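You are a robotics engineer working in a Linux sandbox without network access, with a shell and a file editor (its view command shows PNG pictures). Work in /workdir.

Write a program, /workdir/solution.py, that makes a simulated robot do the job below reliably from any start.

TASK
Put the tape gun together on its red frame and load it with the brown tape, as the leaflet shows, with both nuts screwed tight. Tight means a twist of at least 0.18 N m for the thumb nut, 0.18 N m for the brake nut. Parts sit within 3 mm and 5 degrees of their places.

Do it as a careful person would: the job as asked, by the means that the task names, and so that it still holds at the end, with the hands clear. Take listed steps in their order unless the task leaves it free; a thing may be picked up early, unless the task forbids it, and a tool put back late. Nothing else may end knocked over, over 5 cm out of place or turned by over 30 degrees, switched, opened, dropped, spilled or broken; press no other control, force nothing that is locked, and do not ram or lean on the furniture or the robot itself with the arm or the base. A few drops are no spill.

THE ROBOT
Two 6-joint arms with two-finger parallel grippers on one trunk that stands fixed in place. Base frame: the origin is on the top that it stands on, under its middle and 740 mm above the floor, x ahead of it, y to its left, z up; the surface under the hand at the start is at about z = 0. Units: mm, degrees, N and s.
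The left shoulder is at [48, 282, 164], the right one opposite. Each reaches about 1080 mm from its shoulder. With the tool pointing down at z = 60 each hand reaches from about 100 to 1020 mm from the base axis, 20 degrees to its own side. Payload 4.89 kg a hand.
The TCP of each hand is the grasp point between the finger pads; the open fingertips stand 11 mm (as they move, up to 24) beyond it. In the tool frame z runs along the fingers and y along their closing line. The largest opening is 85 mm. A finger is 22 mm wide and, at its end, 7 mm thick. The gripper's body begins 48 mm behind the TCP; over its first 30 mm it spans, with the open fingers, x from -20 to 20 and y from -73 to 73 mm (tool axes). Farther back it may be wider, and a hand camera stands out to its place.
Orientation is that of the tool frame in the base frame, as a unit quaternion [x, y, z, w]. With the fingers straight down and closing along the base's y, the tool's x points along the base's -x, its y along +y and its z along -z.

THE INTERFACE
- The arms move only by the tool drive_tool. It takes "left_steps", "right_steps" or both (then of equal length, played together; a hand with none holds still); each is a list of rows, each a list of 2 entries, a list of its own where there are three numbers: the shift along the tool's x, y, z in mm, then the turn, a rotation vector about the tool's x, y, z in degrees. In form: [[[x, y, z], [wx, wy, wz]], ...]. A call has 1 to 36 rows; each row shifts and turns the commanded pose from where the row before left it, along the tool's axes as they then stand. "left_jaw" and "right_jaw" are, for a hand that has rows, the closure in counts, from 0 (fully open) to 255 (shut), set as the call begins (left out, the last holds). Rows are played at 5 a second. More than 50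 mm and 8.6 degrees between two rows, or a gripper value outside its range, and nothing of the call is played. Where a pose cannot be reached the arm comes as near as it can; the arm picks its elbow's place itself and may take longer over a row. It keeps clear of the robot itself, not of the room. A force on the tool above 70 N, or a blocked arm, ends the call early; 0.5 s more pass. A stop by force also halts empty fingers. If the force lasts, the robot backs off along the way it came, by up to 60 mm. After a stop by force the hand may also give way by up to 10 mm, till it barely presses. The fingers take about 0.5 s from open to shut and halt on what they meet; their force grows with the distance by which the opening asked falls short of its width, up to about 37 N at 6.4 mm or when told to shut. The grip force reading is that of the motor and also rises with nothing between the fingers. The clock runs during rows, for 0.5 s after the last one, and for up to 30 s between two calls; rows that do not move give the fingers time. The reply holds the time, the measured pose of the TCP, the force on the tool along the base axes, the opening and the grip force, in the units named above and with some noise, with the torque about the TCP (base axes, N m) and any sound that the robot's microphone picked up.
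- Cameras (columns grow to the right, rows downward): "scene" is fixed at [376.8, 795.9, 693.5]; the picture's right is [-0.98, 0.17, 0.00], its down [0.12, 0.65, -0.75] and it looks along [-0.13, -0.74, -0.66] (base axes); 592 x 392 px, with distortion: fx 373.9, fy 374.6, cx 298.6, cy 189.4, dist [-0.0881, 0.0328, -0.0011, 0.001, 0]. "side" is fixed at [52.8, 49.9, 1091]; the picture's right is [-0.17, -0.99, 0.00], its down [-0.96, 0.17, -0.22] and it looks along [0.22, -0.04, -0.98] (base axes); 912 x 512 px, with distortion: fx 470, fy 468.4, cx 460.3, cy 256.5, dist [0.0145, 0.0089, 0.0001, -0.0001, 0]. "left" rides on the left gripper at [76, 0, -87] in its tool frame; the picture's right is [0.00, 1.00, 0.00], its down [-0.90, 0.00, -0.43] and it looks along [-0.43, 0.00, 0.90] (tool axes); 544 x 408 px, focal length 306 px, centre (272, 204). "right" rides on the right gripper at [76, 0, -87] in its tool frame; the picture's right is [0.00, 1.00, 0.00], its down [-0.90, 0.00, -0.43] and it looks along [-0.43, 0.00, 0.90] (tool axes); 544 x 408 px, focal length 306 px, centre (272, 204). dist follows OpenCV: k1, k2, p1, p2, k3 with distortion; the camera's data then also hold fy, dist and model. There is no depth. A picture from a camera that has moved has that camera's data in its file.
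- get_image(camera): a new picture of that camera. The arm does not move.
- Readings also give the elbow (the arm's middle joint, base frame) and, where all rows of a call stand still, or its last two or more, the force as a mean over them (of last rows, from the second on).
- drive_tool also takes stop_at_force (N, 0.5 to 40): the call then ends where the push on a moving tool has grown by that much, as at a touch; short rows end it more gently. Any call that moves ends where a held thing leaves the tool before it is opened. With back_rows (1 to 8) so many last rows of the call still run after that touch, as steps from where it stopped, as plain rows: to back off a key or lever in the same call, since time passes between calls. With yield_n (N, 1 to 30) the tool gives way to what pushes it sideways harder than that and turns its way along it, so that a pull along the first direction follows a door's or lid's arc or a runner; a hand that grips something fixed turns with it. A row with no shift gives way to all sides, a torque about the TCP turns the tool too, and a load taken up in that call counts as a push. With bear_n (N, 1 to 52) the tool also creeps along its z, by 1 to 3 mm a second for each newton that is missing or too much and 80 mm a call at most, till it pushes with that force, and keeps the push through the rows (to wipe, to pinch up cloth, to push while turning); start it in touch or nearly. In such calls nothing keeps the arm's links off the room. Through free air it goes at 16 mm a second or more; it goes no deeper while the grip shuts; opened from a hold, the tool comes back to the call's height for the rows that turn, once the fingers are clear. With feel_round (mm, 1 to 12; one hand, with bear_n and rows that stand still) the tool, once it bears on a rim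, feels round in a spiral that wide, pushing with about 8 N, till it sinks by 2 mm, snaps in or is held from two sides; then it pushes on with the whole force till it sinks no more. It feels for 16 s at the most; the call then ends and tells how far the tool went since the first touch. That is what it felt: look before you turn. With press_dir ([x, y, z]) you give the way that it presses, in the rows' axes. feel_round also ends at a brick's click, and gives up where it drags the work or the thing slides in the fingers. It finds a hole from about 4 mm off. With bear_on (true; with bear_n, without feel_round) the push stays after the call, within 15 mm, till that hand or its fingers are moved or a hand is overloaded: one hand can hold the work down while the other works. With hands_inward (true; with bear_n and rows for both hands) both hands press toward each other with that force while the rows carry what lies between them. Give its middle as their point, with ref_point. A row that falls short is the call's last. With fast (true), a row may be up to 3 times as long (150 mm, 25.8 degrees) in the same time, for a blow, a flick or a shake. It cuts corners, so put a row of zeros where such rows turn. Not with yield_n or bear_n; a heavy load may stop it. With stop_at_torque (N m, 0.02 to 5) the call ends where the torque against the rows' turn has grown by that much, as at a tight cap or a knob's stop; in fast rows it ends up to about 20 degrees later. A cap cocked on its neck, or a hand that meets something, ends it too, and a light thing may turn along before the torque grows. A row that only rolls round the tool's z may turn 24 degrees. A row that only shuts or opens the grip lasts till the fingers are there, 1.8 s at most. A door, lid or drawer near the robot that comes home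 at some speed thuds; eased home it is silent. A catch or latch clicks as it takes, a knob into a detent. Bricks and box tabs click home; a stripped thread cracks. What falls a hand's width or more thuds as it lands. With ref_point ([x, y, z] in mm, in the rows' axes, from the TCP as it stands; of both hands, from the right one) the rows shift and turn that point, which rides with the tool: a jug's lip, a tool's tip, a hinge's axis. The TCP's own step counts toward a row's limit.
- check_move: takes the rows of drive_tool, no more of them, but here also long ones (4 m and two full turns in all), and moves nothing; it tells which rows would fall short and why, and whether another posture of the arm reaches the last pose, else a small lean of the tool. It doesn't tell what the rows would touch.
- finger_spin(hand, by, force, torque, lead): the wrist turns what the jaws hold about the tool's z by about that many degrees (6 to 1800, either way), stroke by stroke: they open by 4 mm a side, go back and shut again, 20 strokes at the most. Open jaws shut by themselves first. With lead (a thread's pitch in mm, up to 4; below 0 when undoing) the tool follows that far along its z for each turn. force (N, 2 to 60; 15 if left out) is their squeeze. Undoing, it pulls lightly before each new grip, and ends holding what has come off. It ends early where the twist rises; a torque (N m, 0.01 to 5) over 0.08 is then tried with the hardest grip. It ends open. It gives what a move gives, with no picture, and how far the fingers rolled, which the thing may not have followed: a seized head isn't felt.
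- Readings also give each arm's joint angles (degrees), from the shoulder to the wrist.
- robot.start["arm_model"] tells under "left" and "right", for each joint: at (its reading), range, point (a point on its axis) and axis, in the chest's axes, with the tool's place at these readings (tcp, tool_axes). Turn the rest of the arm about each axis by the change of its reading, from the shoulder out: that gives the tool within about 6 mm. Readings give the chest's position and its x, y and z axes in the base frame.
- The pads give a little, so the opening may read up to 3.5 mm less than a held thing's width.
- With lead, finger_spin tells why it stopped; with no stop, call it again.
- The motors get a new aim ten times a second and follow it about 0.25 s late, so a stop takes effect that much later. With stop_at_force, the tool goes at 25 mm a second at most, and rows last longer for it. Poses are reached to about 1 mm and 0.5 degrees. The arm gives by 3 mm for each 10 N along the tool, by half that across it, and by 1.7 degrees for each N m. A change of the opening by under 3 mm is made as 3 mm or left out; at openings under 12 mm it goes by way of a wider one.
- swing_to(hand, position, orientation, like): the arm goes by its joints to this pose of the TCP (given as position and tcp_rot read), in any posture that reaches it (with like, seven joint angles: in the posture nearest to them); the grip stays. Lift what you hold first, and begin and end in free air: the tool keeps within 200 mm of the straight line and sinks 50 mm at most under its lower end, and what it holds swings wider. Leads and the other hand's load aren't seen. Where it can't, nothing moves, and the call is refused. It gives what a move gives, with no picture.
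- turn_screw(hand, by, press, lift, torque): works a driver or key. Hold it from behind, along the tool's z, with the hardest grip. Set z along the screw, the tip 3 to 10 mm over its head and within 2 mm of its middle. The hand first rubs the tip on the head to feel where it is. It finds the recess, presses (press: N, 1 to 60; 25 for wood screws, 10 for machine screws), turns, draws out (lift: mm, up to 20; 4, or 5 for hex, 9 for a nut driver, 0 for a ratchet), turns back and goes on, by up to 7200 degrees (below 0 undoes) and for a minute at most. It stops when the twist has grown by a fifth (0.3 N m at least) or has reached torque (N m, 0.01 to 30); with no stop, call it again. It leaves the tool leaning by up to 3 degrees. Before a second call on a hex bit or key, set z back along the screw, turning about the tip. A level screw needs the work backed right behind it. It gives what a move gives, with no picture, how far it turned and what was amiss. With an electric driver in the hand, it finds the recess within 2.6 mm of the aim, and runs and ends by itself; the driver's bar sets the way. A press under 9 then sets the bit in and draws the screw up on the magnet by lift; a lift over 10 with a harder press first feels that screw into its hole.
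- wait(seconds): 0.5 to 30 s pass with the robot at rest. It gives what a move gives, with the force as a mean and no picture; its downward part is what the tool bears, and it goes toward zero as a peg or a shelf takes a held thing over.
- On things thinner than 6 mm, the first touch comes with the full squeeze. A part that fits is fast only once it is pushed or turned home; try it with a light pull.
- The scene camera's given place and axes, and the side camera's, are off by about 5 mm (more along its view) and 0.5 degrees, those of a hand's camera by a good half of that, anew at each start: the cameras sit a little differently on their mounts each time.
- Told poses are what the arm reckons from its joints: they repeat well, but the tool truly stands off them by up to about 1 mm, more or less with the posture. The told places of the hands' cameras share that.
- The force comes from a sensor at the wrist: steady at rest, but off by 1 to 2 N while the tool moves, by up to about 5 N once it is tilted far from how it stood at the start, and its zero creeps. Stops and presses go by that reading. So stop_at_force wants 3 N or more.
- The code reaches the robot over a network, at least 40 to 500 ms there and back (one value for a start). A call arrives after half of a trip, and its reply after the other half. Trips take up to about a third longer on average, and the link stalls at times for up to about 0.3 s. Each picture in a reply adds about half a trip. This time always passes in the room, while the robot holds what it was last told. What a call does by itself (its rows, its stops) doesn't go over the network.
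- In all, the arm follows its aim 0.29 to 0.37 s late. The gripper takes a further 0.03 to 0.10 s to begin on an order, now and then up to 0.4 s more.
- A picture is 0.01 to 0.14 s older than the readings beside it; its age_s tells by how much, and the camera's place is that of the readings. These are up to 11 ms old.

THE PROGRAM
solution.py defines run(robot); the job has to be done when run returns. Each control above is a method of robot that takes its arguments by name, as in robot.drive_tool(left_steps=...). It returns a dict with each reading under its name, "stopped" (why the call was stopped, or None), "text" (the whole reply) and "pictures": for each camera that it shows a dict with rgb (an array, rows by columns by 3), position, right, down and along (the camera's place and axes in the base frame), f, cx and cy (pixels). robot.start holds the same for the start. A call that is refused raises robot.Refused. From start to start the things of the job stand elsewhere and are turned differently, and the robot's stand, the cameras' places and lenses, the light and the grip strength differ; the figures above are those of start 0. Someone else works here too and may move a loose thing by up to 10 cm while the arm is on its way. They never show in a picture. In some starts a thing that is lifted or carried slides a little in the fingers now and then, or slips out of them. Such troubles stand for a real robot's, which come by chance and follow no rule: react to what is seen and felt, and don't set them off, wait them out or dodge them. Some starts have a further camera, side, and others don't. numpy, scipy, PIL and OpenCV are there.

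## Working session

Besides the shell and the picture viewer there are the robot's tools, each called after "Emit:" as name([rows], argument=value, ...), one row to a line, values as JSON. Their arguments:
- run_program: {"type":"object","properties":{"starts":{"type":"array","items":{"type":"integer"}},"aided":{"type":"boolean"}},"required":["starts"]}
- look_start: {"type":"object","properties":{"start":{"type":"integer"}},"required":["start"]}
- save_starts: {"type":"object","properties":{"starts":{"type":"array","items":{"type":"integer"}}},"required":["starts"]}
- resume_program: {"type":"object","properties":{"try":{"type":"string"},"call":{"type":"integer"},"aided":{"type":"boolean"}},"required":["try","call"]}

Start 0 reads:
time: 0.0
left_position: [558.4, 243.5, 338.9]
left_tcp_rot: [0.0, 1.0, 0.0, 0.0]
left_force: [0.0, 0.0, 0.0]
left_wrist_torque: [0.0, 0.0, 0.0]
left_grip_width: 85.3
left_finger_force: 0.1
left_joint angles: [4.8, 2.6, 0.0, 88.5, 91.1, 90.0, 4.8]
left_elbow: [79.0, 411.1, 588.9]
right_position: [576.5, -262.4, 294.4]
right_tcp_rot: [0.0, 1.0, 0.0, 0.0]
right_force: [0.0, 0.0, 0.0]
right_wrist_torque: [0.0, 0.0, 0.0]
right_grip_width: 85.3
right_finger_force: 0.1
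right_joint angles: [2.6, 4.7, 0.0, 92.8, 97.5, 90.0, 2.6]
right_elbow: [94.0, -411.1, 588.0]
chest position: [-0.0, -0.1, 164.0]
chest axes: [[1.0, 0.0, 0.0], [0.0, 1.0, 0.0], [0.0, 0.0, 1.0]]
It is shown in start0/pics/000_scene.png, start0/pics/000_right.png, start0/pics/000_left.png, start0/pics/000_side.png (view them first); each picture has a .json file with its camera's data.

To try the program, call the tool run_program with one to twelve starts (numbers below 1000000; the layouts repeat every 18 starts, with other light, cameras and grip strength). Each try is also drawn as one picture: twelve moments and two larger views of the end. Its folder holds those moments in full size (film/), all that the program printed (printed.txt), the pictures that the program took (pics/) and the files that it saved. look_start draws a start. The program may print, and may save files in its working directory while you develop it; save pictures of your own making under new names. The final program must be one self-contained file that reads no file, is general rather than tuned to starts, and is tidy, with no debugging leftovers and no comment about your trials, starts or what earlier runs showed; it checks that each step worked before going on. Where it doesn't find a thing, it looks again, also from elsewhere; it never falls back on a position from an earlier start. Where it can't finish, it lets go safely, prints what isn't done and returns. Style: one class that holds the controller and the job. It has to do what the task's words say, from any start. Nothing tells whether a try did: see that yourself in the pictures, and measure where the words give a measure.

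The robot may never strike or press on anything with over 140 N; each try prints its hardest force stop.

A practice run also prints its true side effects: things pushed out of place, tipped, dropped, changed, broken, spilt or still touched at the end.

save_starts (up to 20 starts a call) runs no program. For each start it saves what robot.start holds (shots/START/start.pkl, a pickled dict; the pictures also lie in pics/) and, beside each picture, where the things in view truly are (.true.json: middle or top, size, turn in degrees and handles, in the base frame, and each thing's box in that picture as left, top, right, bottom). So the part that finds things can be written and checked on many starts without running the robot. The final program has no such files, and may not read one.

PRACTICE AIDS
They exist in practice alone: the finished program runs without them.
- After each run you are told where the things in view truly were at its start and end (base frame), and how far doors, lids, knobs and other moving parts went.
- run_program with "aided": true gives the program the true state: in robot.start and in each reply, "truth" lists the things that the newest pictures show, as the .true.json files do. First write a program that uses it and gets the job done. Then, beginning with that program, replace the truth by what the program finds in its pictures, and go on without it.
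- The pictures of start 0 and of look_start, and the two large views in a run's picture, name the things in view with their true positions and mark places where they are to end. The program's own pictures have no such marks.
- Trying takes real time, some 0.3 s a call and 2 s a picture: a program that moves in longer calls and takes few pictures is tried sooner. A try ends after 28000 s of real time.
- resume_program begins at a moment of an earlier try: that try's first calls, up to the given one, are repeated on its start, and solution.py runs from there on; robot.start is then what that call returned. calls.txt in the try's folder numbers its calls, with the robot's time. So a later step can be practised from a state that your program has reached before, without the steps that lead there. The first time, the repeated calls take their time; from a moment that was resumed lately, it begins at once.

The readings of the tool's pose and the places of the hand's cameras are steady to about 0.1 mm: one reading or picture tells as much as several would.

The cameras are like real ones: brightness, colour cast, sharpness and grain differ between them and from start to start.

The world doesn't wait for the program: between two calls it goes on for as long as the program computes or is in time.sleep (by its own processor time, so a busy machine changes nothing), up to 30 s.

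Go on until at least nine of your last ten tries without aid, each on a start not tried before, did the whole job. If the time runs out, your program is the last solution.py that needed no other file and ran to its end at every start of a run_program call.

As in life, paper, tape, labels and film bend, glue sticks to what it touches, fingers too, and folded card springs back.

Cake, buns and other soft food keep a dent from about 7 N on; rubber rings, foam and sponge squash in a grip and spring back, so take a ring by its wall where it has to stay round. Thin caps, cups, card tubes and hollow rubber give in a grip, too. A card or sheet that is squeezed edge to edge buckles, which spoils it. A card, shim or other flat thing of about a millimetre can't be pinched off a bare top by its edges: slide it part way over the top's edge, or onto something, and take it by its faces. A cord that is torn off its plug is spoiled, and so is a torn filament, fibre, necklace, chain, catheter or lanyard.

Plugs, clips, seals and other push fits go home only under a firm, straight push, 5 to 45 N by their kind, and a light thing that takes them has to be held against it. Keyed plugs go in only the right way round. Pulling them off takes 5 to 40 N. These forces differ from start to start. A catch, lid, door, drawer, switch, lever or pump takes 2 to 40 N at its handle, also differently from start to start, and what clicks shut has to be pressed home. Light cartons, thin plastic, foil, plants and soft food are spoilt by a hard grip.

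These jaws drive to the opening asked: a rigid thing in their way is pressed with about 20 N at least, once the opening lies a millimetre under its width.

```bash
cd /workdir; ls -laR . | head -100; cat start0/pics/*.json | head -200; nproc; free -g; python3 -V
```

```text
.:
total 16
drwxr-xr-x  4 agent agent 4096 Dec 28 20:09 .
drwxr-xr-x 22 root  root  4096 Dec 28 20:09 ..
drwxr-xr-x  2 agent agent 4096 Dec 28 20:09 pics
drwxr-xr-x  3 agent agent 4096 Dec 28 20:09 start0

./pics:
total 8
drwxr-xr-x 2 agent agent 4096 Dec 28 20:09 .
drwxr-xr-x 4 agent agent 4096 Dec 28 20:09 ..

./start0:
total 12
drwxr-xr-x 3 agent agent 4096 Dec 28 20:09 .
drwxr-xr-x 4 agent agent 4096 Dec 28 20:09 ..
drwxr-xr-x 2 agent agent 4096 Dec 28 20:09 pics

./start0/pics:
total 1436
drwxr-xr-x 2 agent agent   4096 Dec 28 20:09 .
drwxr-xr-x 3 agent agent   4096 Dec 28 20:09 ..
-rw-r--r-- 1 agent agent    191 Jan  1  1970 000_left.json
-rw-r--r-- 1 agent agent 283006 Jan  1  1970 000_left.png
-rw-r--r-- 1 agent agent    193 Jan  1  1970 000_right.json
-rw-r--r-- 1 agent agent 297811 Jan  1  1970 000_right.png
-rw-r--r-- 1 agent agent    273 Jan  1  1970 000_scene.json
-rw-r--r-- 1 agent agent 291041 Jan  1  1970 000_scene.png
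-rw-r--r-- 1 agent agent    273 Jan  1  1970 000_side.json
-rw-r--r-- 1 agent agent 563838 Jan  1  1970 000_side.png
{"position": [483.1, 243.2, 425.7], "right": [-0.0007, 1.0, -0.0002], "down": [0.903, 0.0007, 0.4297], "along": [0.4297, 0.0001, -0.903], "f": 306.5, "cx": 272.0, "cy": 204.0, "age_s": 0.038}{"position": [499.6, -261.8, 380.9], "right": [-0.0003, 1.0, 0.0002], "down": [0.9033, 0.0002, 0.4289], "along": [0.4289, 0.0003, -0.9033], "f": 306.5, "cx": 272.0, "cy": 204.0, "age_s": 0.031}{"position": [376.8, 795.9, 693.5], "right": [-0.9847, 0.1741, 0.0], "down": [0.1154, 0.6528, -0.7487], "along": [-0.1303, -0.7372, -0.6629], "f": 373.9, "cx": 298.6, "cy": 189.4, "fy": 374.6, "dist": [-0.0881, 0.0328, -0.0011, 0.001, 0], "model": "radial", "age_s": 0.057}{"position": [52.8, 49.9, 1091.0], "right": [-0.1721, -0.9851, 0.0], "down": [-0.9611, 0.1679, -0.2192], "along": [0.2159, -0.0377, -0.9757], "f": 470.0, "cx": 460.3, "cy": 256.5, "fy": 468.4, "dist": [0.0145, 0.0089, 0.0001, -0.0001, 0], "model": "radial", "age_s": 0.043}2
               total        used        free      shared  buff/cache   available
Mem:               3           0           3           0           0           3
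Swap:              0           0           0
Python 3.13.15
```

View /workdir/start0/pics/000_scene.png

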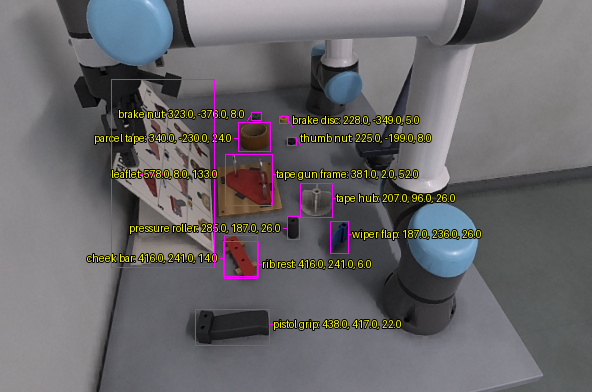

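View /workdir/start0/pics/000_right.png

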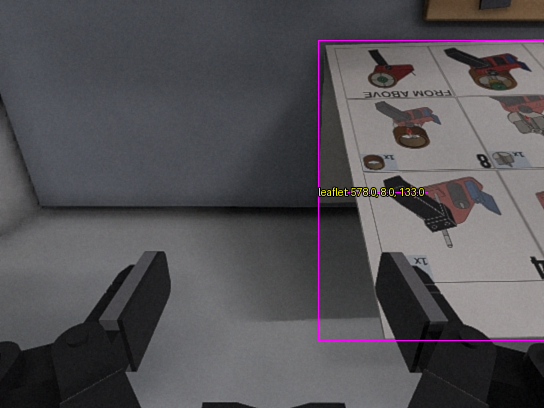

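View /workdir/start0/pics/000_left.png

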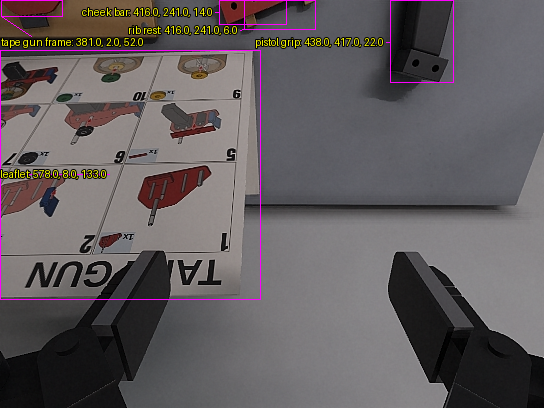

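View /workdir/start0/pics/000_side.png

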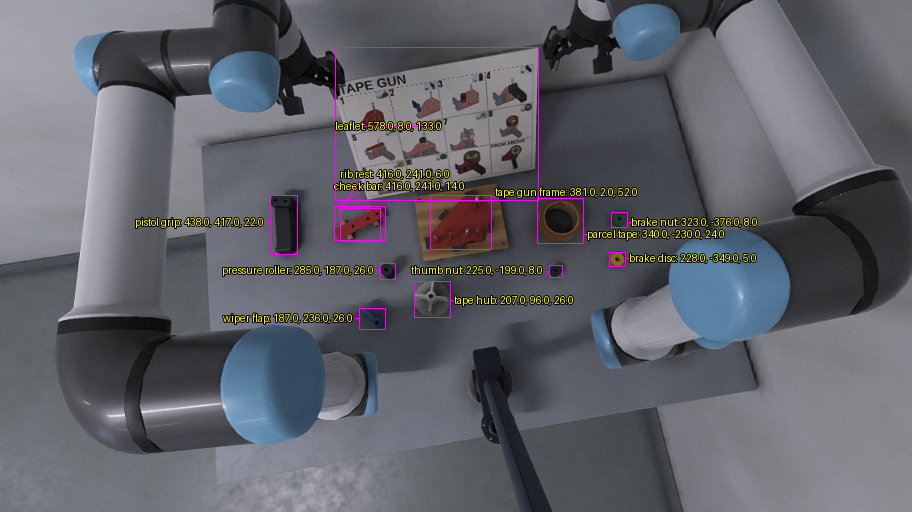

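Emit:
save_starts(starts=[0,1,2,3,4,5,6,7,8,9,10,11,12,13,14,15,16,17])

```text
shots/0: start.pkl, pics/000_scene.true.json, pics/000_right.true.json, pics/000_left.true.json, pics/000_side.true.json
shots/1: start.pkl, pics/000_scene.true.json, pics/000_right.true.json, pics/000_left.true.json, pics/000_side.true.json
shots/2: start.pkl, pics/000_scene.true.json, pics/000_right.true.json, pics/000_left.true.json, pics/000_side.true.json
shots/3: start.pkl, pics/000_scene.true.json, pics/000_right.true.json, pics/000_left.true.json, pics/000_side.true.json
shots/4: start.pkl, pics/000_scene.true.json, pics/000_right.true.json, pics/000_left.true.json, pics/000_side.true.json
shots/5: start.pkl, pics/000_scene.true.json, pics/000_right.true.json, pics/000_left.true.json, pics/000_side.true.json
shots/6: start.pkl, pics/000_scene.true.json, pics/000_right.true.json, pics/000_left.true.json, pics/000_side.true.json
shots/7: start.pkl, pics/000_scene.true.json, pics/000_right.true.json, pics/000_left.true.json, pics/000_side.true.json
shots/8: start.pkl, pics/000_scene.true.json, pics/000_right.true.json, pics/000_left.true.json, pics/000_side.true.json
shots/9: start.pkl, pics/000_scene.true.json, pics/000_right.true.json, pics/000_left.true.json, pics/000_side.true.json
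shots/10: start.pkl, pics/000_scene.true.json, pics/000_right.true.json, pics/000_left.true.json, pics/000_side.true.json
shots/11: start.pkl, pics/000_scene.true.json, pics/000_right.true.json, pics/000_left.true.json, pics/000_side.true.json
shots/12: start.pkl, pics/000_scene.true.json, pics/000_right.true.json, pics/000_left.true.json, pics/000_side.true.json
shots/13: start.pkl, pics/000_scene.true.json, pics/000_right.true.json, pics/000_left.true.json, pics/000_side.true.json
shots/14: start.pkl, pics/000_scene.true.json, pics/000_right.true.json, pics/000_left.true.json, pics/000_side.true.json
shots/15: start.pkl, pics/000_scene.true.json, pics/000_right.true.json, pics/000_left.true.json, pics/000_side.true.json
shots/16: start.pkl, pics/000_scene.true.json, pics/000_right.true.json, pics/000_left.true.json, pics/000_side.true.json
shots/17: start.pkl, pics/000_scene.true.json, pics/000_right.true.json, pics/000_left.true.json, pics/000_side.true.json
```

```bash
cd /workdir; ls -R shots/0; cat shots/0/pics/000_side.true.json; echo; python3 -c "
import pickle
s=pickle.load(open('shots/0/start.pkl','rb'))
for k,v in s.items():
    if k=='pictures':
        for c,p in v.items(): print(c,{a:(b if a!='rgb' else b.shape) for a,b in p.items()})
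    else: print(k,':',v)
"; pip list 2>/dev/null
```

```text
shots/0:
pics
start.pkl

shots/0/pics:
000_left.json
000_left.png
000_left.true.json
000_right.json
000_right.png
000_right.true.json
000_scene.json
000_scene.png
000_scene.true.json
000_side.json
000_side.png
000_side.true.json
{"time_s": 0.0, "things": [{"name": "wiper flap", "centre": [187.0, 236.0, 26.0], "size": [18.0, 60.0, 51.0], "yaw": -56.0, "tilt": 0, "foot_top_z": [0.0, 51.0], "box": [359, 308, 385, 329]}, {"name": "pressure roller", "centre": [285.0, 187.0, 26.0], "size": [28.0, 28.0, 51.0], "yaw": 101.0, "tilt": 0, "foot_top_z": [0.0, 51.0], "box": [380, 263, 395, 279]}, {"name": "pistol grip", "centre": [438.0, 417.0, 22.0], "size": [62.0, 133.0, 44.0], "yaw": -104.0, "tilt": 0, "foot_top_z": [0.0, 44.0], "box": [270, 195, 297, 254]}, {"name": "cheek bar", "centre": [416.0, 241.0, 14.0], "size": [123.0, 28.0, 4.0], "yaw": -71.0, "tilt": 0, "foot_top_z": [12.0, 16.0], "box": [334, 206, 385, 240]}, {"name": "tape hub", "centre": [207.0, 96.0, 26.0], "size": [84.0, 84.0, 52.0], "yaw": -15.0, "tilt": 0, "foot_top_z": [0.0, 52.0], "box": [414, 281, 450, 317]}, {"name": "parcel tape", "centre": [340.0, -230.0, 24.0], "size": [98.0, 98.0, 48.0], "yaw": 1.0, "tilt": 0, "foot_top_z": [0.0, 48.0], "box": [537, 198, 583, 243]}, {"name": "brake disc", "centre": [228.0, -349.0, 5.0], "size": [32.0, 32.0, 10.0], "yaw": -93.0, "tilt": 0, "foot_top_z": [0.0, 10.0], "box": [609, 252, 625, 266]}, {"name": "thumb nut", "centre": [225.0, -199.0, 8.0], "size": [28.0, 28.0, 16.0], "yaw": -59.0, "tilt": 0, "foot_top_z": [0.0, 16.0], "box": [549, 265, 562, 277]}, {"name": "brake nut", "centre": [323.0, -376.0, 8.0], "size": [36.0, 36.0, 16.0], "yaw": 48.0, "tilt": 0, "foot_top_z": [0.0, 16.0], "box": [611, 212, 627, 227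]}, {"name": "leaflet", "centre": [578.0, 8.0, 133.0], "size": [420.0, 193.0, 265.0], "yaw": -89.0, "tilt": 0, "foot_top_z": [0.0, 265.0], "box": [335, 47, 538, 200]}, {"name": "rib rest", "centre": [416.0, 241.0, 6.0], "size": [50.0, 82.0, 12.0], "yaw": 19.0, "tilt": 0, "foot_top_z": [0.0, 12.0], "box": [340, 208, 380, 241]}, {"name": "tape gun frame", "centre": [381.0, 2.0, 52.0], "size": [155.0, 119.0, 80.0], "yaw": -90.0, "tilt": 0, "foot_top_z": [12.0, 92.0], "box": [430, 195, 491, 249]}]}
stopped : None
text : time: 0.0
left_position: [558.4, 243.5, 338.9]
left_tcp_rot: [0.0, 1.0, 0.0, 0.0]
left_force: [0.0, 0.0, 0.0]
left_wrist_torque: [0.0, 0.0, 0.0]
left_grip_width: 85.3
left_finger_force: 0.1
left_joint angles: [4.8, 2.6, 0.0, 88.5, 91.1, 90.0, 4.8]
left_elbow: [79.0, 411.1, 588.9]
right_position: [576.5, -262.4, 294.4]
right_tcp_rot: [0.0, 1.0, 0.0, 0.0]
right_force: [0.0, 0.0, 0.0]
right_wrist_torque: [0.0, 0.0, 0.0]
right_grip_width: 85.3
right_finger_force: 0.1
right_joint angles: [2.6, 4.7, 0.0, 92.8, 97.5, 90.0, 2.6]
right_elbow: [94.0, -411.1, 588.0]
chest position: [-0.0, -0.1, 164.0]
chest axes: [[1.0, 0.0, 0.0], [0.0, 1.0, 0.0], [0.0, 0.0, 1.0]]
time : 0.0
left_position : [558.4, 243.5, 338.9]
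left_tcp_rot : [0.0, 1.0, 0.0, 0.0]
left_force : [0.0, 0.0, 0.0]
left_wrist_torque : [0.0, 0.0, 0.0]
left_grip_width : 85.3
left_finger_force : 0.1
left_joint angles : [4.8, 2.6, 0.0, 88.5, 91.1, 90.0, 4.8]
left_elbow : [79.0, 411.1, 588.9]
right_position : [576.5, -262.4, 294.4]
right_tcp_rot : [0.0, 1.0, 0.0, 0.0]
right_force : [0.0, 0.0, 0.0]
right_wrist_torque : [0.0, 0.0, 0.0]
right_grip_width : 85.3
right_finger_force : 0.1
right_joint angles : [2.6, 4.7, 0.0, 92.8, 97.5, 90.0, 2.6]
right_elbow : [94.0, -411.1, 588.0]
chest position : [-0.0, -0.1, 164.0]
chest axes : [[1.0, 0.0, 0.0], [0.0, 1.0, 0.0], [0.0, 0.0, 1.0]]
scene {'position': array([376.8, 795.9, 693.5]), 'right': array([-0.9847,  0.1741,  0.    ]), 'down': array([ 0.1154,  0.6528, -0.7487]), 'along': array([-0.1303, -0.7372, -0.6629]), 'f': 373.9, 'cx': 298.6, 'cy': 189.4, 'fy': 374.6, 'dist': array([-0.0881,  0.0328, -0.0011,  0.001 ,  0.    ]), 'model': 'radial', 'age_s': 0.057, 'rgb': (392, 592, 3)}
right {'position': array([ 499.6, -261.8,  380.9]), 'right': array([-3.e-04,  1.e+00,  2.e-04]), 'down': array([9.033e-01, 2.000e-04, 4.289e-01]), 'along': array([ 4.289e-01,  3.000e-04, -9.033e-01]), 'f': 306.5, 'cx': 272.0, 'cy': 204.0, 'age_s': 0.031, 'rgb': (408, 544, 3)}
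left {'position': array([483.1, 243.2, 425.7]), 'right': array([-7.e-04,  1.e+00, -2.e-04]), 'down': array([9.030e-01, 7.000e-04, 4.297e-01]), 'along': array([ 4.297e-01,  1.000e-04, -9.030e-01]), 'f': 306.5, 'cx': 272.0, 'cy': 204.0, 'age_s': 0.038, 'rgb': (408, 544, 3)}
side {'position': array([  52.8,   49.9, 1091. ]), 'right': array([-0.1721, -0.9851,  0.    ]), 'down': array([-0.9611,  0.1679, -0.2192]), 'along': array([ 0.2159, -0.0377, -0.9757]), 'f': 470.0, 'cx': 460.3, 'cy': 256.5, 'fy': 468.4, 'dist': array([ 0.0145,  0.0089,  0.0001, -0.0001,  0.    ]), 'model': 'radial', 'age_s': 0.043, 'rgb': (512, 912, 3)}
arm_model : {'left': {'at': [4.78, 2.59, 0.0, 88.54, 91.15, 89.97, 4.82], 'range': [[-170.0, 170.0], [-95.0, 112.0], [0.0, 0.0], [2.0, 164.0], [-66.0, 273.0], [-170.0, 170.0], [-175.0, 175.0]], 'point': [[60.0, 420.0, 0.0], [48.5, 282.5, 0.0], [48.5, 282.5, 0.0], [78.6, 411.4, 424.6], [469.1, 378.7, 416.9], [458.5, 252.2, 416.9], [558.2, 243.8, 316.9]], 'axis': [[0.0, 0.0, -1.0], [0.0834, 0.9965, 0.0], [0.0, 0.0, 0.0], [0.0834, 0.9965, 0.0], [-0.0834, -0.9965, 0.0], [0.9965, -0.0834, 0.0003], [-0.0003, 0.0006, 1.0]], 'slides': [False, False, False, False, False, False, False], 'tcp': [558.3, 243.7, 174.8], 'tool_axes': [[-1.0, -0.0006, -0.0003], [-0.0006, 1.0, -0.0006], [0.0003, -0.0006, -1.0]]}, 'right': {'at': [2.61, 4.66, 0.0, 92.84, 97.47, 90.01, 2.6], 'range': [[-170.0, 170.0], [-95.0, 112.0], [0.0, 0.0], [2.0, 164.0], [-66.0, 273.0], [-170.0, 170.0], [-175.0, 175.0]], 'point': [[60.0, -420.0, 0.0], [53.7, -282.1, 0.0], [53.7, -282.1, 0.0], [94.2, -411.4, 423.6], [482.4, -393.8, 372.5], [476.7, -266.9, 372.5], [576.5, -262.4, 272.4]], 'axis': [[0.0, 0.0, 1.0], [-0.0455, 0.999, 0.0], [0.0, 0.0, 0.0], [-0.0455, 0.999, 0.0], [0.0455, -0.999, 0.0], [-0.999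, -0.0455, 0.0005], [-0.0005, -0.0002, -1.0]], 'slides': [False, False, False, False, False, False, False], 'tcp': [576.4, -262.4, 130.4], 'tool_axes': [[-1.0, -0.0001, 0.0005], [-0.0001, 1.0, -0.0002], [-0.0005, -0.0002, -1.0]]}}
```

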